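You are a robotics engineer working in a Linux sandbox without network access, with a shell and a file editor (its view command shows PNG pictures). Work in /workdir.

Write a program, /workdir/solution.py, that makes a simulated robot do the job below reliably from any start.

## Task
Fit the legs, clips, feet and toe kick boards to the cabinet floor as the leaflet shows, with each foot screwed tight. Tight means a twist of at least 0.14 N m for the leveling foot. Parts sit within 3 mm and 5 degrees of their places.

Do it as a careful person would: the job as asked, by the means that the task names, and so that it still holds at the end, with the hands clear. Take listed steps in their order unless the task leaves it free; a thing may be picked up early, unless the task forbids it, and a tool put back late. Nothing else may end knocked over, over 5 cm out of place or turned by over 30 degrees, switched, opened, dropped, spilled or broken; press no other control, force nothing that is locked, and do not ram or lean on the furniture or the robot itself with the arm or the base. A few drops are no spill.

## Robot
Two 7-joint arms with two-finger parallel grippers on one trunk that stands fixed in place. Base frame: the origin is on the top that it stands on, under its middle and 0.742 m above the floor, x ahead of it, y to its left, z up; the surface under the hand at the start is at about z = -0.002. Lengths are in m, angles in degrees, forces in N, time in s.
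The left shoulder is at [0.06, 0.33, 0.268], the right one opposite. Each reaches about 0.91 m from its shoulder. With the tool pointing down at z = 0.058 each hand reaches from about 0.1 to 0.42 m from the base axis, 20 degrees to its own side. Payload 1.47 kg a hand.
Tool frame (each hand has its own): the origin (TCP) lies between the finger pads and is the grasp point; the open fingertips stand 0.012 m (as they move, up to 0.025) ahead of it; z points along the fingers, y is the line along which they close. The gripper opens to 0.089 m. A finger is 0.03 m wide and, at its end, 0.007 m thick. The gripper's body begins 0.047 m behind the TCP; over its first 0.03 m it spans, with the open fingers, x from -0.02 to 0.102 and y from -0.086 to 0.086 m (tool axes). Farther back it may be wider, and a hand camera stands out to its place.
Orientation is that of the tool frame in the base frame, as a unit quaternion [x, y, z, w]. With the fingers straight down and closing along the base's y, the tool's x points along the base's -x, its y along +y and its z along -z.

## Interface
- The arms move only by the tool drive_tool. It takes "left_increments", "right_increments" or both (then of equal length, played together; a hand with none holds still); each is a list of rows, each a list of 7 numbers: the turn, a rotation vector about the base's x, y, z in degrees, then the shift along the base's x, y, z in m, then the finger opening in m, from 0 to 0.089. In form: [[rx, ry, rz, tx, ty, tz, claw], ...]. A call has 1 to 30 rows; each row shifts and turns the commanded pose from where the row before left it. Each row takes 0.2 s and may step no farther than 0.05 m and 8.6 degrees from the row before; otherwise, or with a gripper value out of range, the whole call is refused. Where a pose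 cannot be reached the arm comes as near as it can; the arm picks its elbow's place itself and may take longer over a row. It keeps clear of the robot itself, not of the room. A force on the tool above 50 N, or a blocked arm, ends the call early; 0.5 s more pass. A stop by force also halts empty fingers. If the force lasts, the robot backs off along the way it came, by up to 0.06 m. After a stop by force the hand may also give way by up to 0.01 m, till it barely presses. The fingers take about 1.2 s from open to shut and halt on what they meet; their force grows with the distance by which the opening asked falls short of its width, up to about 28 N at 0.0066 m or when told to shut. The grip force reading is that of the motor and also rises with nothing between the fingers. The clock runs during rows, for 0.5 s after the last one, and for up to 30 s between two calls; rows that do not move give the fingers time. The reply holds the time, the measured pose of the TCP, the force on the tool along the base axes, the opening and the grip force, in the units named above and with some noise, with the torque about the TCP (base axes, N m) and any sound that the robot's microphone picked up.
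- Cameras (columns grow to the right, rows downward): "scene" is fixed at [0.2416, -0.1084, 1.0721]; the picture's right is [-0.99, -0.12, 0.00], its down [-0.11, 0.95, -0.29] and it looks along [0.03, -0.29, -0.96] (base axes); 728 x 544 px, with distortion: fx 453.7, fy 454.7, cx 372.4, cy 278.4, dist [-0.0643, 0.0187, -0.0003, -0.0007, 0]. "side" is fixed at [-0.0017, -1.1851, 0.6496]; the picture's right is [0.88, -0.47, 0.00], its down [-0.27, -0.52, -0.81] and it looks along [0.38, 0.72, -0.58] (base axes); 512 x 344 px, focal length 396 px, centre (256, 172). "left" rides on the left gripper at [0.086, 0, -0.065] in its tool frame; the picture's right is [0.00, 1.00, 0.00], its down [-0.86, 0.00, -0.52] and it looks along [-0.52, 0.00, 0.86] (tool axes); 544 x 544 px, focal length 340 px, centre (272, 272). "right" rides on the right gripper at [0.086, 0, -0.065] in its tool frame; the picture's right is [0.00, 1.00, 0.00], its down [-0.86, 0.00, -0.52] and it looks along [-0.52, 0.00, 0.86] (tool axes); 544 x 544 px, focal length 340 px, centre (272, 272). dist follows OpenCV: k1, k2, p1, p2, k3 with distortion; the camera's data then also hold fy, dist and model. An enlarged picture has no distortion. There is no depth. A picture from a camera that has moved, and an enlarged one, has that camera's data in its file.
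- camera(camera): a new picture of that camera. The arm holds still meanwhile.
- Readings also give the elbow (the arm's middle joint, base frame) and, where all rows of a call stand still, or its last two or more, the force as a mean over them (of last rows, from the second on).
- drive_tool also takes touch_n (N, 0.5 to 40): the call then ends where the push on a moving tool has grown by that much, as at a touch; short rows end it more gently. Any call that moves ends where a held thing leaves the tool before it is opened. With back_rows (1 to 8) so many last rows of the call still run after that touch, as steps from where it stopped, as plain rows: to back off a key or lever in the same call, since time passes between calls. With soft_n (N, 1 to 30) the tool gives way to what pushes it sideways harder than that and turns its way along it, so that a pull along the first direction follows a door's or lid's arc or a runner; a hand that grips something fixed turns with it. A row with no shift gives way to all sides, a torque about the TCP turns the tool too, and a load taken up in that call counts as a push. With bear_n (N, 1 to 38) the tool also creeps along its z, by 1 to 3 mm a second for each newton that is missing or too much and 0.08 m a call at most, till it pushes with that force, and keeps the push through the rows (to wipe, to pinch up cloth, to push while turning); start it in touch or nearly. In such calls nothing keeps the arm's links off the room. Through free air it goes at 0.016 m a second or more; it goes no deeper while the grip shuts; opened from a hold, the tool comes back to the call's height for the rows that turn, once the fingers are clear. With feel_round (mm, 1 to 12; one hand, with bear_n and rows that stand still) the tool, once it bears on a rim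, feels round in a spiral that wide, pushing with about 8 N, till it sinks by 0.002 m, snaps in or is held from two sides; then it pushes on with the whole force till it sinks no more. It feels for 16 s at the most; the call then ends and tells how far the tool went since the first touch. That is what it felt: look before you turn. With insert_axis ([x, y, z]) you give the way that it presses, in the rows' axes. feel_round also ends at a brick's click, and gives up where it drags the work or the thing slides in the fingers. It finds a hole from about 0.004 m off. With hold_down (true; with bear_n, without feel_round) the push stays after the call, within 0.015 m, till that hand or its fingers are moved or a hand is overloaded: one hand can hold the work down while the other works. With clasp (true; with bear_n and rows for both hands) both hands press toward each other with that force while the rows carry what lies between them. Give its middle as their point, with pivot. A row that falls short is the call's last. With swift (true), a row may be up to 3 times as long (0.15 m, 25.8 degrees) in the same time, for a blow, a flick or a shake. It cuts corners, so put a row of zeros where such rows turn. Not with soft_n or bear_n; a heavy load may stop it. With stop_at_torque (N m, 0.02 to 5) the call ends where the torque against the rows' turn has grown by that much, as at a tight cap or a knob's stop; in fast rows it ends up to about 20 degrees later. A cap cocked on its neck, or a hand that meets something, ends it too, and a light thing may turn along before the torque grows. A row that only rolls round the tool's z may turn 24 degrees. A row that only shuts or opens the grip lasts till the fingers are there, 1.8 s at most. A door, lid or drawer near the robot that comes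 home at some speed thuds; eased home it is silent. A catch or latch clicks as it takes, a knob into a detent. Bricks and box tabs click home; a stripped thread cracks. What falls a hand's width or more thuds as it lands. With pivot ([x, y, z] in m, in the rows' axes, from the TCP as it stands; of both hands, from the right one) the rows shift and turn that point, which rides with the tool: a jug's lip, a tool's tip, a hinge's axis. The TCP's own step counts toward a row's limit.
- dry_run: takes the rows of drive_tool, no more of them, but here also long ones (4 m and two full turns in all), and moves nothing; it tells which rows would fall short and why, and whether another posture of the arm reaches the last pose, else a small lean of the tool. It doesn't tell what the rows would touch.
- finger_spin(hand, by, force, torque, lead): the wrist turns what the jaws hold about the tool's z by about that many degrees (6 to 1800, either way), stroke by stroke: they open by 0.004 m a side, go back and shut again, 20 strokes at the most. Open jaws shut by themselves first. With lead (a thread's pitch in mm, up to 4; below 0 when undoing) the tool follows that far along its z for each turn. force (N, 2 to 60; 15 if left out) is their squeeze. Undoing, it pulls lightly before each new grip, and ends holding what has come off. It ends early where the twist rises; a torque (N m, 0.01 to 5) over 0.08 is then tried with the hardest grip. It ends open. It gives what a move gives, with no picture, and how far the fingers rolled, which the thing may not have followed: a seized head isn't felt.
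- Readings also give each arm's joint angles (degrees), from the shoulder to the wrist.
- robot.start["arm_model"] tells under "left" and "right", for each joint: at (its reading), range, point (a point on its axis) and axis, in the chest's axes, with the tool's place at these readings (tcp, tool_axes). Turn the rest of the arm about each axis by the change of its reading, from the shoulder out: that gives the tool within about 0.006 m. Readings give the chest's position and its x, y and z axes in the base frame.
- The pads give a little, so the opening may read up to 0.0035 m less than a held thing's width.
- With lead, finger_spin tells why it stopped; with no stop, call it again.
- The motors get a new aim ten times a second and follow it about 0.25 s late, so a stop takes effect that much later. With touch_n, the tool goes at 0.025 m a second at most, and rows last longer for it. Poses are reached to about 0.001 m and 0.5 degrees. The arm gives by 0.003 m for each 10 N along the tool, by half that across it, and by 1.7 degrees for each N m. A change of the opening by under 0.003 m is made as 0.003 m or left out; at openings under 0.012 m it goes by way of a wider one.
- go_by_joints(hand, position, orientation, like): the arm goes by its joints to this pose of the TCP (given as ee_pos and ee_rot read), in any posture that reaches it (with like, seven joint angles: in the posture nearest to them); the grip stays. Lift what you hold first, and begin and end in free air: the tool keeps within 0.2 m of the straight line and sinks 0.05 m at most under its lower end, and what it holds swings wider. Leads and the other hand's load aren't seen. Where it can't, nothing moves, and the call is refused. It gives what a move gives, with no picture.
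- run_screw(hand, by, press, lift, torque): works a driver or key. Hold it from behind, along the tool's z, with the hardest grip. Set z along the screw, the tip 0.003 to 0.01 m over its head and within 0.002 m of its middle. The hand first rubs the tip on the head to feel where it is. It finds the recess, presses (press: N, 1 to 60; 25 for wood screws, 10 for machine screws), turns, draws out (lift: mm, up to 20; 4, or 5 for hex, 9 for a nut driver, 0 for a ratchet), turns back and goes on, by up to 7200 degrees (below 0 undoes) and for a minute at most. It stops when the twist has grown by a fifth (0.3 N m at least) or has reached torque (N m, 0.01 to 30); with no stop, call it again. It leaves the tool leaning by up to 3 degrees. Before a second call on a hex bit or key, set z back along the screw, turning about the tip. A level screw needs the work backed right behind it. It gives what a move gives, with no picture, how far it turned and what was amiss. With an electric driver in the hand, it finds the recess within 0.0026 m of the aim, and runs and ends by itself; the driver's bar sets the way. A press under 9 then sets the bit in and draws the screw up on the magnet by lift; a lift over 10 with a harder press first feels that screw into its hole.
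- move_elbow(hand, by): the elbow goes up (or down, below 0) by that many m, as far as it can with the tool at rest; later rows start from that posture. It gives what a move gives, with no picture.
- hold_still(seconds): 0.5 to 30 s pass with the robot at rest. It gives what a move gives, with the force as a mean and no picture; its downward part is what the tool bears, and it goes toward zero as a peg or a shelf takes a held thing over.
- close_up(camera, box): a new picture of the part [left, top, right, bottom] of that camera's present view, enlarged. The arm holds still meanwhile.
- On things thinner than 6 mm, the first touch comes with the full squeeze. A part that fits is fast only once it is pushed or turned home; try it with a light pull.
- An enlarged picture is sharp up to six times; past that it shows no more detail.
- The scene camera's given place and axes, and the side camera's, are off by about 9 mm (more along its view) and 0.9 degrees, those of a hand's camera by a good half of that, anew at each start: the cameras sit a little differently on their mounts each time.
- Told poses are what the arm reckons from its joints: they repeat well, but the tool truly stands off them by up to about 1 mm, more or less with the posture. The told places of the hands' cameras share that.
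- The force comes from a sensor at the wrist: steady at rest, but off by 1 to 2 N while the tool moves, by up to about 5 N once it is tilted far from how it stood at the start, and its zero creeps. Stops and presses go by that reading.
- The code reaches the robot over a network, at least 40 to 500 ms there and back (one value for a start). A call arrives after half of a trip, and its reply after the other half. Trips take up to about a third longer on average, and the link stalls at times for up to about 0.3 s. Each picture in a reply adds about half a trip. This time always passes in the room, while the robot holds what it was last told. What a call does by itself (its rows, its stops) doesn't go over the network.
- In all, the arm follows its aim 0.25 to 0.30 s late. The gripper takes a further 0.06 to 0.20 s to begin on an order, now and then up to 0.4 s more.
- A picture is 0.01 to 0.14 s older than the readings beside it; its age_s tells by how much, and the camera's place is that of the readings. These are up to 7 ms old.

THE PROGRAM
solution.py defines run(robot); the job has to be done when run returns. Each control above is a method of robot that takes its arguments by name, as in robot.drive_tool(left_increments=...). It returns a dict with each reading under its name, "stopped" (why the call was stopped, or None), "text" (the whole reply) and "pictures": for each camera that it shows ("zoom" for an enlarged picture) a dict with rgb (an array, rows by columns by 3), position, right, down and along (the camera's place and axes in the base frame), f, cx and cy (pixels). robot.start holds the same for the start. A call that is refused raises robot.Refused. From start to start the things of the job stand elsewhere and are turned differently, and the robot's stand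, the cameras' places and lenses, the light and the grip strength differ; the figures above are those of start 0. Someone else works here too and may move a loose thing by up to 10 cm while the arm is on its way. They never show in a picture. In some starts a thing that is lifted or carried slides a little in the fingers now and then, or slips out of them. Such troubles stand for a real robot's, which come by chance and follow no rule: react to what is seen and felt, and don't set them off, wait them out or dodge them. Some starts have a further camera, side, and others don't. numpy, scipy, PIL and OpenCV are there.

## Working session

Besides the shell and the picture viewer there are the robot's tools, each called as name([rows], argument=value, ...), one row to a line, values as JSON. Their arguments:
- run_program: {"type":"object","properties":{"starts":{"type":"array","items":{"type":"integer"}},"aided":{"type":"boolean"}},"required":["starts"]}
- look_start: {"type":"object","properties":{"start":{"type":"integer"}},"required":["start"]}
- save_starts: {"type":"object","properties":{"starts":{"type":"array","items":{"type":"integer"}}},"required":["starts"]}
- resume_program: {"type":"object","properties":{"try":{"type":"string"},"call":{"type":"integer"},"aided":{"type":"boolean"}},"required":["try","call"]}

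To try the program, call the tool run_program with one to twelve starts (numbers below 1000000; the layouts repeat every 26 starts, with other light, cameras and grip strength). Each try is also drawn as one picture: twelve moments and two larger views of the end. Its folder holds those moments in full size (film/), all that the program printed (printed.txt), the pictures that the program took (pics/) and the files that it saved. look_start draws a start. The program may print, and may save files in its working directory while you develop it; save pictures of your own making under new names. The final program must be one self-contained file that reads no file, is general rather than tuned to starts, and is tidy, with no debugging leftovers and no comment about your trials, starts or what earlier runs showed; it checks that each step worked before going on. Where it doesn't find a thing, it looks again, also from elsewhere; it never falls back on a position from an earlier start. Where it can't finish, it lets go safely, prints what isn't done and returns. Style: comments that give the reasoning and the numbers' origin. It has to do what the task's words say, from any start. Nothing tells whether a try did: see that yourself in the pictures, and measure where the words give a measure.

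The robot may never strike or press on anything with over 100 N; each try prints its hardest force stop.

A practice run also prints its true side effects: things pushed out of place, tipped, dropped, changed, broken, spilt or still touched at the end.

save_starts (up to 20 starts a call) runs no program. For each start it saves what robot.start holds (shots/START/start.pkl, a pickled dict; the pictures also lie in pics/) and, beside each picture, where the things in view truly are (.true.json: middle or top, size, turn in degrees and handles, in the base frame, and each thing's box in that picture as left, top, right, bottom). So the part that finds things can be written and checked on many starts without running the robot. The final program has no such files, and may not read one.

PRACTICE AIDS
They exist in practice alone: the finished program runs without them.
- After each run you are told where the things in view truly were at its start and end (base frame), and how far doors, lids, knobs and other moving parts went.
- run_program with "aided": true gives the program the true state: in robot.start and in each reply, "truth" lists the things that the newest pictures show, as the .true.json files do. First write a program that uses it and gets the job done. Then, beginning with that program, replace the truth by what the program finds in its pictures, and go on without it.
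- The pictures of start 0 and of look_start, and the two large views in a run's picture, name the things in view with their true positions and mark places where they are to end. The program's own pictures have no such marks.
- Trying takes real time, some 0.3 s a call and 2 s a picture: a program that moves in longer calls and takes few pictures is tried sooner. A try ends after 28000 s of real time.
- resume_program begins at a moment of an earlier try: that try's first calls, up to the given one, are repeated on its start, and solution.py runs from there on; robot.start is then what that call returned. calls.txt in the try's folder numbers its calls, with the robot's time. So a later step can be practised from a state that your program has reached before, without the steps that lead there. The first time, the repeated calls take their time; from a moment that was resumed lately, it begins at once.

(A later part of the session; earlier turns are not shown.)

run_program(starts=[353,354,355,356,357,358,359,360,361,362])

```text
start 353: the program ran to its end; ended at 2008 s after 1028 calls; force stops 0; side effects: kick foot1 on the floor; picture: runs/056_start353/film.png
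truly, at the start (base frame, m): cabinet floor middle [0.288, -0.338, 0.018], turned -8.0 degrees; cabinet leg middle [0.07, -0.164, 0.041], turned -49.0 degrees; toe kick clip middle [0.116, -0.702, 0.005], turned -34.0 degrees; cabinet leg middle [0.32, -0.04, 0.041], turned 83.0 degrees; toe kick clip middle [0.37, -0.841, 0.005], turned -22.0 degrees; cabinet leg middle [0.313, 0.083, 0.041], turned 94.0 degrees; toe kick clip middle [0.395, -0.753, 0.005], turned 2.0 degrees; cabinet leg middle [0.374, -0.072, 0.041], turned -170.0 degrees; toe kick clip middle [0.058, -0.781, 0.005], turned -107.0 degrees; toe kick board middle [0.243, -0.046, 0.043], turned 84.0 degrees; toe kick board middle [0.233, -0.503, 0.043], turned 173.0 degrees; leveling foot middle [0.01, -0.529, 0.016], turned -167.0 degrees; leveling foot middle [0.256, -0.822, 0.016], turned 48.0 degrees; leveling foot middle [0.336, -0.643, 0.021], turned -90.0 degrees; leveling foot middle [0.408, -0.643, 0.021], turned -90.0 degrees; leaflet middle [0.582, -0.171, 0.131], turned 86.0 degrees
truly, at the end (base frame, m): cabinet floor middle [0.311, -0.345, 0.018], turned -8.0 degrees; cabinet leg middle [0.215, -0.384, 0.062], turned 170.0 degrees; toe kick clip middle [0.392, -0.419, 0.044], turned -9.0 degrees; cabinet leg middle [0.408, -0.306, 0.062], turned -100.0 degrees; toe kick clip middle [0.41, -0.296, 0.044], turned 170.0 degrees; cabinet leg middle [0.393, -0.409, 0.062], turned -99.0 degrees; toe kick clip middle [0.231, -0.271, 0.044], turned 172.0 degrees; cabinet leg middle [0.229, -0.282, 0.062], turned -98.0 degrees; toe kick clip middle [0.213, -0.395, 0.044], turned -10.0 degrees; toe kick board middle [0.243, -0.046, 0.043], turned 84.0 degrees; toe kick board middle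 [0.233, -0.503, 0.043], turned 173.0 degrees; leveling foot middle [0.393, -0.409, 0.101], turned 1.0 degrees; leveling foot middle [-0.879, -1.465, -0.72], turned -148.0 degrees; leveling foot middle [0.408, -0.306, 0.101], turned -12.0 degrees; leveling foot middle [0.215, -0.384, 0.101], turned -92.0 degrees; foot holder middle [0.3, -0.643, 0.011], turned -90.0 degrees
Not fitted: foot (1 of them), board (2 of them).

start 354: the program ran to its end; ended at 1768 s after 839 calls; force stops 0; side effects: none; picture: runs/056_start354/film.png
truly, at the start (base frame, m): cabinet floor middle [0.298, -0.001, 0.01], turned -93.0 degrees; cabinet leg middle [0.27, 0.265, 0.033], turned -164.0 degrees; toe kick clip middle [0.093, -0.423, -0.003], turned -84.0 degrees; cabinet leg middle [0.279, 0.41, 0.033], turned 17.0 degrees; toe kick clip middle [0.24, -0.346, -0.003], turned 91.0 degrees; cabinet leg middle [0.126, 0.25, 0.033], turned 102.0 degrees; toe kick clip middle [0.231, -0.44, -0.003], turned 159.0 degrees; cabinet leg middle [0.373, 0.295, 0.033], turned 25.0 degrees; toe kick clip middle [0.351, -0.373, -0.003], turned 34.0 degrees; toe kick board middle [0.331, 0.184, 0.04], turned -178.0 degrees; toe kick board middle [0.094, 0.044, 0.035], turned -93.0 degrees; leveling foot middle [0.081, -0.227, 0.008], turned 115.0 degrees; leveling foot middle [0.388, -0.458, 0.008], turned -8.0 degrees; leveling foot middle [0.33, -0.283, 0.013], turned -96.0 degrees; leveling foot middle [0.402, -0.29, 0.013], turned -96.0 degrees; leaflet middle [0.549, -0.279, 0.123], turned -93.0 degrees
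truly, at the end (base frame, m): cabinet floor middle [0.298, 0.0, 0.01], turned -93.0 degrees; cabinet leg middle [0.251, 0.092, 0.054], turned 176.0 degrees; toe kick clip middle [0.365, 0.087, 0.037], turned 87.0 degrees; cabinet leg middle [0.344, -0.093, 0.054], turned -4.0 degrees; toe kick clip middle [0.355, -0.093, 0.037], turned 87.0 degrees; cabinet leg middle [0.241, -0.087, 0.054], turned -94.0 degrees; toe kick clip middle [0.241, 0.093, 0.037], turned -94.0 degrees; cabinet leg middle [0.355, 0.087, 0.054], turned -3.0 degrees; toe kick clip middle [0.231, -0.087, 0.037], turned -94.0 degrees; toe kick board middle [0.204, 0.005, 0.053], turned -93.0 degrees; toe kick board middle [0.391, -0.005, 0.053], turned 87.0 degrees; leveling foot middle [0.355, 0.087, 0.093], turned -94.0 degrees; leveling foot middle [0.241, -0.087, 0.093], turned 32.0 degrees; leveling foot middle [0.344, -0.093, 0.093], turned 91.0 degrees; leveling foot middle [0.251, 0.092, 0.093], turned 30.0 degrees
All parts are fitted.

start 355: the program ran to its end; ended at 955 s after 528 calls; force stops 0; side effects: none; picture: runs/056_start355/film.png
truly, at the start (base frame, m): cabinet floor middle [0.297, -0.338, 0.018], turned -5.0 degrees; cabinet leg middle [0.216, -0.046, 0.041], turned 12.0 degrees; toe kick clip middle [0.446, -0.765, 0.006], turned -12.0 degrees; cabinet leg middle [0.197, -0.16, 0.041], turned -104.0 degrees; toe kick clip middle [0.276, -0.78, 0.006], turned 81.0 degrees; cabinet leg middle [0.318, -0.027, 0.041], turned -140.0 degrees; toe kick clip middle [0.368, -0.716, 0.006], turned 7.0 degrees; cabinet leg middle [0.415, -0.064, 0.041], turned -74.0 degrees; toe kick clip middle [0.294, -0.703, 0.006], turned 174.0 degrees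; toe kick board middle [0.294, 0.096, 0.044], turned -26.0 degrees; toe kick board middle [0.318, -0.538, 0.049], turned -5.0 degrees; leveling foot middle [0.159, -0.726, 0.016], turned 16.0 degrees; leveling foot middle [0.074, -0.657, 0.016], turned -131.0 degrees; leveling foot middle [0.439, -0.653, 0.013], turned 74.0 degrees; leveling foot middle [0.057, -0.462, 0.016], turned -170.0 degrees; leaflet middle [0.559, -0.107, 0.131], turned 93.0 degrees
truly, at the end (base frame, m): cabinet floor middle [0.311, -0.385, 0.018], turned -6.0 degrees; cabinet leg middle [0.226, -0.325, 0.062], turned 175.0 degrees; toe kick clip middle [0.407, -0.331, 0.045], turned 174.0 degrees; cabinet leg middle [0.395, -0.445, 0.062], turned -5.0 degrees; toe kick clip middle [0.227, -0.315, 0.045], turned 174.0 degrees; cabinet leg middle [0.216, -0.428, 0.062], turned 174.0 degrees; toe kick clip middle [0.395, -0.456, 0.045], turned -4.0 degrees; cabinet leg middle [0.406, -0.342, 0.062], turned -96.0 degrees; toe kick clip middle [0.215, -0.439, 0.045], turned -6.0 degrees; toe kick board middle [0.294, 0.096, 0.044], turned -26.0 degrees; toe kick board middle [0.317, -0.54, 0.049], turned -4.0 degrees; leveling foot middle [0.159, -0.726, 0.016], turned 16.0 degrees; leveling foot middle [0.074, -0.657, 0.016], turned -131.0 degrees; leveling foot middle [0.439, -0.653, 0.013], turned 74.0 degrees; leveling foot middle [0.37, -0.511, 0.034], turned -82.0 degrees
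Not fitted: foot (4 of them), board (2 of them).

start 356: the program ran to its end; ended at 626 s after 351 calls; force stops 0; side effects: none; picture: runs/056_start356/film.png
truly, at the start (base frame, m): cabinet floor middle [0.302, 0.002, 0.012], turned -83.0 degrees; cabinet leg middle [0.172, 0.347, 0.035], turned -51.0 degrees; toe kick clip middle [0.274, -0.447, 0.0], turned 17.0 degrees; cabinet leg middle [0.31, 0.321, 0.035], turned 92.0 degrees; toe kick clip middle [0.337, -0.395, 0.0], turned 5.0 degrees; cabinet leg middle [0.414, 0.275, 0.035], turned 96.0 degrees; toe kick clip middle [0.398, -0.476, 0.0], turned 159.0 degrees; cabinet leg middle [0.21, 0.294, 0.035], turned 81.0 degrees; toe kick clip middle [0.147, -0.439, 0.0], turned -111.0 degrees; toe kick board middle [0.278, 0.194, 0.043], turned -172.0 degrees; toe kick board middle [0.363, -0.181, 0.043], turned 11.0 degrees; leveling foot middle [0.197, -0.326, 0.01], turned -16.0 degrees; leveling foot middle [0.425, -0.264, 0.008], turned -2.0 degrees; leveling foot middle [0.139, -0.105, 0.01], turned -114.0 degrees; leveling foot middle [0.463, -0.388, 0.01], turned -36.0 degrees; leaflet middle [0.571, 0.223, 0.125], turned 95.0 degrees
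truly, at the end (base frame, m): cabinet floor middle [0.302, 0.004, 0.012], turned -83.0 degrees; cabinet leg middle [0.364, -0.08, 0.056], turned -173.0 degrees; toe kick clip middle [0.274, -0.447, 0.0], turned 17.0 degrees; cabinet leg middle [0.239, 0.087, 0.056], turned -173.0 degrees; toe kick clip middle [0.337, -0.395, 0.0], turned 5.0 degrees; cabinet leg middle [0.392, 0.392, 0.008], turned -109.0 degrees; toe kick clip middle [0.398, -0.476, 0.0], turned 159.0 degrees; cabinet leg middle [0.342, 0.1, 0.056], turned -173.0 degrees; toe kick clip middle [0.147, -0.439, 0.0], turned -111.0 degrees; toe kick board middle [0.278, 0.194, 0.043], turned -172.0 degrees; toe kick board middle [0.363, -0.181, 0.043], turned 11.0 degrees; leveling foot middle [0.197, -0.326, 0.01], turned -16.0 degrees; leveling foot middle [0.425, -0.264, 0.008], turned -2.0 degrees; leveling foot middle [0.139, -0.105, 0.01], turned -114.0 degrees; leveling foot middle [0.463, -0.388, 0.01], turned -36.0 degrees; short black tile middle [0.28, 0.658, -0.002], turned -82.0 degrees
Not fitted: leg (1 of them), clip (4 of them), foot (4 of them), board (2 of them).

start 357: the program ran to its end; ended at 1656 s after 812 calls; force stops 0; side effects: none; picture: runs/056_start357/film.png
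truly, at the start (base frame, m): cabinet floor middle [0.249, -0.262, 0.01], turned -96.0 degrees; cabinet leg middle [0.253, 0.04, 0.033], turned -25.0 degrees; toe kick clip middle [0.102, -0.672, -0.002], turned 19.0 degrees; cabinet leg middle [0.093, -0.222, 0.033], turned 129.0 degrees; toe kick clip middle [0.18, -0.644, -0.002], turned -2.0 degrees; cabinet leg middle [0.095, -0.165, 0.033], turned -27.0 degrees; toe kick clip middle [0.317, -0.657, -0.002], turned 99.0 degrees; cabinet leg middle [0.272, 0.131, 0.033], turned -39.0 degrees; toe kick clip middle [0.19, -0.727, -0.002], turned -98.0 degrees; toe kick board middle [0.394, 0.045, 0.036], turned -96.0 degrees; toe kick board middle [0.042, -0.462, 0.036], turned 169.0 degrees; leveling foot middle [0.004, -0.65, 0.008], turned -135.0 degrees; leveling foot middle [0.015, -0.554, 0.008], turned -174.0 degrees; leveling foot middle [0.243, -0.636, 0.008], turned 85.0 degrees; leveling foot middle [0.337, -0.564, 0.013], turned -91.0 degrees; leaflet middle [0.524, -0.073, 0.123], turned 84.0 degrees
truly, at the end (base frame, m): cabinet floor middle [0.283, -0.243, 0.01], turned -95.0 degrees; cabinet leg middle [0.239, -0.149, 0.054], turned -5.0 degrees; toe kick clip middle [0.229, -0.148, 0.037], turned -95.0 degrees; cabinet leg middle [0.343, -0.158, 0.054], turned -7.0 degrees; toe kick clip middle [0.213, -0.327, 0.037], turned -97.0 degrees; cabinet leg middle [0.327, -0.338, 0.054], turned 174.0 degrees; toe kick clip middle [0.353, -0.16, 0.037], turned 83.0 degrees; cabinet leg middle [0.223, -0.328, 0.054], turned 173.0 degrees; toe kick clip middle [0.337, -0.339, 0.037], turned 83.0 degrees; toe kick board middle [0.394, 0.045, 0.036], turned -96.0 degrees; toe kick board middle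 [0.042, -0.462, 0.036], turned 169.0 degrees; leveling foot middle [0.313, -0.402, 0.005], turned -29.0 degrees; leveling foot middle [0.223, -0.328, 0.093], turned -100.0 degrees; leveling foot middle [0.327, -0.338, 0.093], turned 90.0 degrees; leveling foot middle [0.343, -0.158, 0.093], turned -136.0 degrees; foot holder middle [0.228, -0.564, 0.004], turned -92.0 degrees
Not fitted: foot (1 of them), board (2 of them).

start 358: the program ran to its end; ended at 1177 s after 560 calls; force stops 0; side effects: none; picture: runs/056_start358/film.png
truly, at the start (base frame, m): cabinet floor middle [0.33, -0.058, 0.011], turned -91.0 degrees; cabinet leg middle [0.124, 0.198, 0.034], turned 84.0 degrees; toe kick clip middle [0.147, -0.451, -0.001], turned -128.0 degrees; cabinet leg middle [0.165, 0.135, 0.034], turned -150.0 degrees; toe kick clip middle [0.244, -0.433, -0.001], turned 16.0 degrees; cabinet leg middle [0.41, 0.327, 0.034], turned 92.0 degrees; toe kick clip middle [0.087, -0.076, -0.001], turned -99.0 degrees; cabinet leg middle [0.288, 0.372, 0.034], turned 174.0 degrees; toe kick clip middle [0.399, -0.501, -0.001], turned 20.0 degrees; toe kick board middle [0.3, 0.196, 0.042], turned 175.0 degrees; toe kick board middle [0.255, -0.239, 0.042], turned -7.0 degrees; leveling foot middle [0.018, -0.222, 0.009], turned 19.0 degrees; leveling foot middle [0.231, -0.526, 0.009], turned 122.0 degrees; leveling foot middle [0.346, -0.416, 0.009], turned 158.0 degrees; leveling foot middle [0.337, -0.294, 0.014], turned 2.0 degrees; leaflet middle [0.555, -0.316, 0.124], turned -91.0 degrees
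truly, at the end (base frame, m): cabinet floor middle [0.331, -0.059, 0.011], turned -91.0 degrees; cabinet leg middle [0.28, 0.031, 0.055], turned -1.0 degrees; toe kick clip middle [0.393, -0.15, 0.038], turned 88.0 degrees; cabinet leg middle [0.278, -0.149, 0.055], turned -91.0 degrees; toe kick clip middle [0.27, 0.031, 0.038], turned -91.0 degrees; cabinet leg middle [0.382, -0.15, 0.055], turned -2.0 degrees; toe kick clip middle [0.268, -0.149, 0.038], turned -91.0 degrees; cabinet leg middle [0.384, 0.03, 0.055], turned -1.0 degrees; toe kick clip middle [0.394, 0.03, 0.038], turned 89.0 degrees; toe kick board middle [0.3, 0.196, 0.042], turned 175.0 degrees; toe kick board middle [0.255, -0.241, 0.042], turned -8.0 degrees; leveling foot middle [0.194, -0.016, 0.006], turned -8.0 degrees; leveling foot middle [0.382, -0.15, 0.094], turned -155.0 degrees; leveling foot middle [0.278, -0.149, 0.094], turned -13.0 degrees; leveling foot middle [0.113, 0.049, 0.009], turned 105.0 degrees; short brown tile middle [0.201, 0.613, -0.003], turned -94.0 degrees
Not fitted: foot (2 of them), board (2 of them).

start 359: the program ran to its end; ended at 1443 s after 693 calls; force stops 0; side effects: none; picture: runs/056_start359/film.png
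truly, at the start (base frame, m): cabinet floor middle [0.277, -0.322, 0.018], turned -7.0 degrees; cabinet leg middle [0.042, -0.224, 0.041], turned 176.0 degrees; toe kick clip middle [0.097, -0.796, 0.006], turned -23.0 degrees; cabinet leg middle [0.277, -0.089, 0.041], turned -31.0 degrees; toe kick clip middle [0.189, -0.776, 0.006], turned -14.0 degrees; cabinet leg middle [0.097, -0.082, 0.041], turned -97.0 degrees; toe kick clip middle [0.305, -0.798, 0.006], turned 27.0 degrees; cabinet leg middle [0.346, -0.072, 0.041], turned 34.0 degrees; toe kick clip middle [0.386, -0.758, 0.006], turned -4.0 degrees; toe kick board middle [0.236, 0.059, 0.044], turned 32.0 degrees; toe kick board middle [0.296, -0.527, 0.049], turned -6.0 degrees; leveling foot middle [0.046, -0.497, 0.016], turned -153.0 degrees; leveling foot middle [0.212, -0.617, 0.013], turned -119.0 degrees; leveling foot middle [0.099, -0.577, 0.016], turned -53.0 degrees; leveling foot middle [0.385, -0.622, 0.013], turned -7.0 degrees; leaflet middle [0.564, -0.169, 0.131], turned 88.0 degrees
truly, at the end (base frame, m): cabinet floor middle [0.317, -0.331, 0.018], turned -7.0 degrees; cabinet leg middle [0.399, -0.394, 0.062], turned -9.0 degrees; toe kick clip middle [0.235, -0.258, 0.045], turned 173.0 degrees; cabinet leg middle [0.412, -0.291, 0.062], turned 173.0 degrees; toe kick clip middle [0.413, -0.28, 0.045], turned 173.0 degrees; cabinet leg middle [0.233, -0.269, 0.062], turned 173.0 degrees; toe kick clip middle [0.398, -0.404, 0.045], turned -8.0 degrees; cabinet leg middle [0.221, -0.372, 0.062], turned 83.0 degrees; toe kick clip middle [0.22, -0.382, 0.045], turned -7.0 degrees; toe kick board middle [0.236, 0.059, 0.044], turned 32.0 degrees; toe kick board middle [0.294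, -0.528, 0.049], turned -2.0 degrees; leveling foot middle [0.163, -0.479, 0.014], turned 117.0 degrees; leveling foot middle [0.221, -0.372, 0.113], turned -61.0 degrees; leveling foot middle [0.399, -0.394, 0.101], turned 38.0 degrees; leveling foot middle [0.276, -0.469, 0.013], turned 143.0 degrees; foot holder middle [0.293, -0.659, 0.012], turned -92.0 degrees
Not fitted: leg (1 of them), clip (1 of them), foot (3 of them), board (2 of them).

start 360: the program ran to its end; ended at 3174 s after 1239 calls; force stops 0; side effects: none; picture: runs/056_start360/film.png
truly, at the start (base frame, m): cabinet floor middle [0.274, -0.116, 0.01], turned -165.0 degrees; cabinet leg middle [0.254, 0.224, 0.033], turned -99.0 degrees; toe kick clip middle [0.113, -0.468, -0.003], turned -147.0 degrees; cabinet leg middle [0.454, 0.018, 0.033], turned -40.0 degrees; toe kick clip middle [0.353, -0.49, -0.003], turned 43.0 degrees; cabinet leg middle [0.322, 0.21, 0.033], turned 116.0 degrees; toe kick clip middle [0.371, -0.591, -0.003], turned -67.0 degrees; cabinet leg middle [0.072, -0.083, 0.033], turned 82.0 degrees; toe kick clip middle [0.26, -0.498, -0.003], turned 22.0 degrees; toe kick board middle [0.321, 0.088, 0.04], turned -173.0 degrees; toe kick board middle [0.368, -0.291, 0.04], turned 0.0 degrees; leveling foot middle [0.184, -0.405, 0.008], turned 168.0 degrees; leveling foot middle [0.286, -0.585, 0.008], turned 24.0 degrees; leveling foot middle [0.476, -0.492, 0.008], turned -34.0 degrees; leveling foot middle [0.476, -0.372, 0.013], turned -80.0 degrees; leaflet middle [0.583, 0.098, 0.123], turned 95.0 degrees
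truly, at the end (base frame, m): cabinet floor middle [0.274, -0.116, 0.01], turned -165.0 degrees; cabinet leg middle [0.361, 0.244, 0.005], turned 90.0 degrees; toe kick clip middle [0.113, -0.468, -0.003], turned -147.0 degrees; cabinet leg middle [0.174, -0.089, 0.054], turned -165.0 degrees; toe kick clip middle [0.353, -0.49, -0.003], turned 43.0 degrees; cabinet leg middle [0.348, -0.043, 0.054], turned 105.0 degrees; toe kick clip middle [0.371, -0.591, -0.003], turned -67.0 degrees; cabinet leg middle [0.374, -0.143, 0.054], turned -165.0 degrees; toe kick clip middle [0.26, -0.498, -0.003], turned 22.0 degrees; toe kick board middle [0.321, 0.088, 0.04], turned -173.0 degrees; toe kick board middle [0.368, -0.291, 0.04], turned 0.0 degrees; leveling foot middle [0.184, -0.405, 0.008], turned 168.0 degrees; leveling foot middle [0.286, -0.585, 0.008], turned 24.0 degrees; leveling foot middle [0.476, -0.492, 0.008], turned -34.0 degrees; leveling foot middle [0.476, -0.372, 0.013], turned -80.0 degrees
Not fitted: leg (1 of them), clip (4 of them), foot (4 of them), board (2 of them).

start 361: the program ran to its end; ended at 2259 s after 1096 calls; force stops 0; side effects: none; picture: runs/056_start361/film.png
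truly, at the start (base frame, m): cabinet floor middle [0.302, -0.267, 0.013], turned -97.0 degrees; cabinet leg middle [0.139, -0.054, 0.036], turned 38.0 degrees; toe kick clip middle [0.053, -0.677, 0.001], turned 59.0 degrees; cabinet leg middle [0.128, -0.152, 0.036], turned -114.0 degrees; toe kick clip middle [0.147, -0.617, 0.001], turned 75.0 degrees; cabinet leg middle [0.255, 0.011, 0.036], turned 178.0 degrees; toe kick clip middle [0.346, -0.714, 0.001], turned -7.0 degrees; cabinet leg middle [0.34, -0.005, 0.036], turned 41.0 degrees; toe kick clip middle [0.246, -0.63, 0.001], turned 59.0 degrees; toe kick board middle [0.313, -0.082, 0.044], turned 166.0 degrees; toe kick board middle [0.217, -0.464, 0.044], turned -6.0 degrees; leveling foot middle [0.101, -0.53, 0.016], turned -97.0 degrees; leveling foot middle [0.017, -0.584, 0.011], turned 110.0 degrees; leveling foot middle [0.361, -0.624, 0.015], turned 174.0 degrees; leveling foot middle [0.279, -0.73, 0.011], turned 95.0 degrees; leaflet middle [0.567, -0.089, 0.126], turned 84.0 degrees
truly, at the end (base frame, m): cabinet floor middle [0.307, -0.265, 0.013], turned -97.0 degrees; cabinet leg middle [0.348, -0.36, 0.057], turned 83.0 degrees; toe kick clip middle [0.38, -0.183, 0.04], turned 82.0 degrees; cabinet leg middle [0.245, -0.348, 0.057], turned 172.0 degrees; toe kick clip middle [0.359, -0.362, 0.04], turned 83.0 degrees; cabinet leg middle [0.266, -0.169, 0.057], turned 82.0 degrees; toe kick clip middle [0.256, -0.168, 0.04], turned -98.0 degrees; cabinet leg middle [0.37, -0.182, 0.057], turned 82.0 degrees; toe kick clip middle [0.234, -0.346, 0.04], turned -99.0 degrees; toe kick board middle [0.402, -0.276, 0.057], turned 83.0 degrees; toe kick board middle [0.214, -0.254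, 0.057], turned -97.0 degrees; leveling foot middle [0.266, -0.169, 0.096], turned 44.0 degrees; leveling foot middle [0.348, -0.36, 0.096], turned 7.0 degrees; leveling foot middle [0.37, -0.182, 0.096], turned -135.0 degrees; leveling foot middle [0.245, -0.348, 0.096], turned 11.0 degrees; foot holder middle [0.262, -0.558, 0.007], turned -96.0 degrees
All parts are fitted.

start 362: the program ran to its end; ended at 1978 s after 868 calls; force stops 0; side effects: none; picture: runs/056_start362/film.png
truly, at the start (base frame, m): cabinet floor middle [0.292, -0.318, 0.018], turned 94.0 degrees; cabinet leg middle [0.224, 0.026, 0.041], turned -141.0 degrees; toe kick clip middle [-0.003, -0.688, 0.005], turned 152.0 degrees; cabinet leg middle [0.361, 0.106, 0.041], turned 68.0 degrees; toe kick clip middle [0.268, -0.689, 0.005], turned -22.0 degrees; cabinet leg middle [0.156, -0.014, 0.041], turned -166.0 degrees; toe kick clip middle [0.094, -0.564, 0.005], turned 3.0 degrees; cabinet leg middle [0.328, 0.009, 0.041], turned 169.0 degrees; toe kick clip middle [0.354, -0.78, 0.005], turned 60.0 degrees; toe kick board middle [0.29, -0.115, 0.048], turned 170.0 degrees; toe kick board middle [0.282, -0.496, 0.048], turned -6.0 degrees; leveling foot middle [0.236, -0.601, 0.021], turned -103.0 degrees; leveling foot middle [0.23, -0.771, 0.016], turned -57.0 degrees; leveling foot middle [0.009, -0.504, 0.016], turned 2.0 degrees; leveling foot middle [0.325, -0.57, 0.013], turned -153.0 degrees; leaflet middle [0.571, -0.13, 0.131], turned 84.0 degrees
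truly, at the end (base frame, m): cabinet floor middle [0.327, -0.309, 0.018], turned 95.0 degrees; cabinet leg middle [0.386, -0.395, 0.062], turned -87.0 degrees; toe kick clip middle [0.382, -0.215, 0.045], turned 93.0 degrees; cabinet leg middle [0.283, -0.403, 0.062], turned 93.0 degrees; toe kick clip middle [0.272, -0.404, 0.045], turned -87.0 degrees; cabinet leg middle [0.372, -0.215, 0.062], turned -177.0 degrees; toe kick clip middle [0.397, -0.394, 0.045], turned 93.0 degrees; cabinet leg middle [0.267, -0.224, 0.062], turned 5.0 degrees; toe kick clip middle [0.257, -0.225, 0.044], turned 95.0 degrees; toe kick board middle [0.29, -0.115, 0.048], turned 170.0 degrees; toe kick board middle [0.282, -0.496, 0.048], turned -6.0 degrees; leveling foot middle [0.283, -0.403, 0.101], turned -177.0 degrees; leveling foot middle [0.386, -0.395, 0.101], turned 122.0 degrees; leveling foot middle [0.09, -0.415, 0.016], turned -14.0 degrees; leveling foot middle [0.372, -0.215, 0.101], turned -124.0 degrees; foot holder middle [0.271, -0.603, 0.011], turned -96.0 degrees
Not fitted: foot (1 of them), board (2 of them).
```

```bash
cd /workdir; ls; wc -l src/*; ls bak
```

```text
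bak
dev
pics
runs
shots
solution.py
src
start0
v
    32 src/00_head.py
   116 src/10_geometry.py
   158 src/20_arm.py
   234 src/30_parts.py
   307 src/40_vision.py
   274 src/45_scene.py
   243 src/50_motion.py
   186 src/60_looking.py
   357 src/70_grips.py
   298 src/80_fitting.py
   105 src/90_job.py
  2310 total
final_054.py
src_041
src_043
src_045
src_047
src_053
```

```bash
cd /workdir; cat src/90_job.py; cat dev/h_drop.py; cat dev/ev.sh dev/lg.sh
```

```text
# ---------------------------------------------------------------- the job

PATIENCE = 7  # After so many setbacks with no further part fitted, the job is given up.


class Job:
    """The order of the work, and what to do when a step goes wrong."""

    def __init__(self, robot):
        self.scene = Scene()
        self.mover = Mover(robot, self.scene)
        self.watcher = Watcher(self.scene, self.mover)
        self.planner = Planner(self.scene, self.mover)
        self.fitter = Fitter(self.scene, self.mover, self.watcher, self.planner)
        self.surveyed = self.made_room = False

    def advance(self, kind):
        """Does the next step for one kind of part; False if none is left."""
        scene, planner, fitter = self.scene, self.planner, self.fitter
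        started = [thing for thing in scene.all(kind)
                   if thing.seat is not None and not thing.home and len(thing.tries) < 3]
        if not started and not scene.free_seats(kind):
            return False
        loose = [thing for thing in scene.loose(kind) if len(thing.tries) < 2 * PATIENCE]
        ways = ((planner.direct, fitter.fit_part), (planner.handing_over, fitter.hand_over),
                (planner.detour, fitter.move_aside), (planner.towing, fitter.slide),
                (planner.clearing, fitter.move_aside))
        # A part that has fallen onto the work comes first, as it may be in the others' way.
        steps = [(started, planner.regrip, fitter.finish),
                 *[(filter(scene.on_work, loose), *way) for way in ways],
                 *[(loose, *way) for way in ways]]
        for things, make_plan, carry_out in steps:
            for plan in filter(None, map(make_plan, things)):
                carry_out(plan)
                return True
        for thing in scene.loose(kind):  # They may not lie as thought, so they are sought afresh.
            scene.forget(thing)
        raise Setback(f'no {kind.name} can be found and reached')

    def work(self):
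        if not self.surveyed:
            self.watcher.survey()
            self.surveyed = True
        plan = None if self.made_room else self.planner.roomier_floor()
        if plan:
            self.fitter.slide(plan)
        self.made_room = True
        small = [thing for kind in (LEG, CLIP, FOOT) for thing in self.scene.loose(kind)]
        for plan in filter(None, map(self.planner.detour, filter(self.planner.hemmed_in, small))):
            self.fitter.move_aside(plan)
        while any(map(self.advance, SEATS)):
            pass
        self.watcher.look_again(self.scene.floor.middle())
        if any(map(self.advance, SEATS)):
            raise Setback('the last look showed that more was to be done')

    def free_hands(self):
        """Opens each hand or sets down what it carries, and lifts it clear of the work."""
        for arm in self.mover.arms:
            if not arm.held and not arm.opening:
                self.fitter.let_go(arm)
        for arm in self.mover.arms:
            self.mover.lift_clear(arm)
            if arm.held:
                self.fitter.set_down(arm, self.planner.resting_place(arm))

    def missing(self):
        return {kind.name: kind.count - sum(thing.home for thing in self.scene.all(kind))
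                for kind in SEATS}

    def persevere(self):
        """Works, and after each setback looks again where it came, till nothing more helps."""
        trouble, setbacks = None, []
        while len(setbacks) < 5 * PATIENCE and setbacks.count(self.missing()) < PATIENCE:
            try:
                self.free_hands()
                if self.surveyed:
                    self.watcher.look_again(trouble)
                self.work()
                return
            except (Setback, ValueError, cv2.error) as setback:
                # A fit or a search that has too little to work on fails with the latter two.
                print(f'Setback: {setback}.')
                trouble = np.r_[self.mover.busy.tool[:2, 3], self.scene.table]
                setbacks.append(self.missing())

    def retire(self):
        """Leaves both hands empty and clear of the work, as far as each step allows."""
        with contextlib.suppress(Setback):
            self.free_hands()
        for arm in self.mover.arms:
            with contextlib.suppress(Setback):
                if arm.held:  # No way to a free place: it is lowered onto whatever is below.
                    self.mover.rise(arm, self.scene.table - arm.tool[2, 3], pace=3, touch_n=4)
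                    self.fitter.let_go(arm)
                    self.mover.lift_clear(arm)
                self.mover.park(arm)


def run(robot):
    job = Job(robot)
    job.persevere()
    job.retire()
    undone = [f'{name} ({count} of them)' for name, count in job.missing().items() if count]
    print(f'Not fitted: {", ".join(undone)}.' if undone else 'All parts are fitted.')
# ---- dev hook: forced drops
_DR=dict(rng=None,n=0,due=False)
_pk=Fitter.pick
def _pick(s,arm,thing,grip):
    if _DR['rng'] is None: _DR['rng']=np.random.default_rng(int(s.mover.robot.start['pictures']['right']['rgb'].sum())+_SEED)
    last=thing.kind is BOARD and not _DR.get('b') and (len(s.scene.loose(BOARD))==1 or _DR['rng'].random()<.5)
    _DR['due']=(last and _BOARD) or (thing.kind is not BOARD and _DR['n']<_MAXD and _DR['rng'].random()<_PD[thing.kind.name])
    if last: _DR['b']=1
    _pk(s,arm,thing,grip)
Fitter.pick=_pick
_sw=Mover.swing_through
def _swing(s,arm,stops):
    if arm.held and _DR['due']:
        r=_DR['rng']; _DR['due']=False; _DR['n']+=1; Q=[arm.joints]+stops; u=np.clip(r.uniform(.2,1.15),.01,.99)*len(stops); i=int(u); q=Q[i]+(u-i)*(Q[i+1]-Q[i])
        _sw(s,arm,stops[:i]+[q]); _log('!! SETBACK FORCED DROP',arm.held.kind.name,_p(arm.held.pose))
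        d=unit(arm.frames(Q[i+1])[0,6,:3,3]-arm.tool[:3,3])*r.uniform(0,12); w=r.normal(0,1.5,3)
        s.robot.drive_tool(**{arm.name+'_increments':[[*w,*d/1000,min(arm.width+25,89)/1000]]*3})
        s.fingers(arm,0)
    return _sw(s,arm,stops)
Mover.swing_through=_swing
_SEED,_BOARD,_MAXD,_PD=0,False,3,dict(leg=.05,clip=.08,foot=.6)
#!/bin/bash
# ev.sh 035_115 [from to]: steps and setbacks only
awk -v a=${2:-0} -v b=${3:-99999} '$1>=a && $1<=b' /workdir/runs/${1/_/_start}/log.txt | grep "== [fmsh][iola]\|== s[et]\|SETBACK\|refresh" | grep -v "SETBACK go_by" | sed 's/  */ /g; s/\.[0-9]//g; s/!! SETBACK/!!/' | cut -d' ' -f2,4- | cut -c1-${W:-140}
#!/bin/bash
# lg.sh 029_11 from to
awk -v a=$2 -v b=$3 '$1>=a && $1<=b' /workdir/runs/${1/_/_start}/log.txt | sed 's/  */ /g; s/STOP stopped in row \([0-9]*\) ([a-z]* hand): /S\1 /; s/the force on the tool change.*//; s/-0\.0 /0 /g; s/\b0\.0 /0 /g' | cut -d' ' -f2,4- | cut -c1-${W:-140}
```

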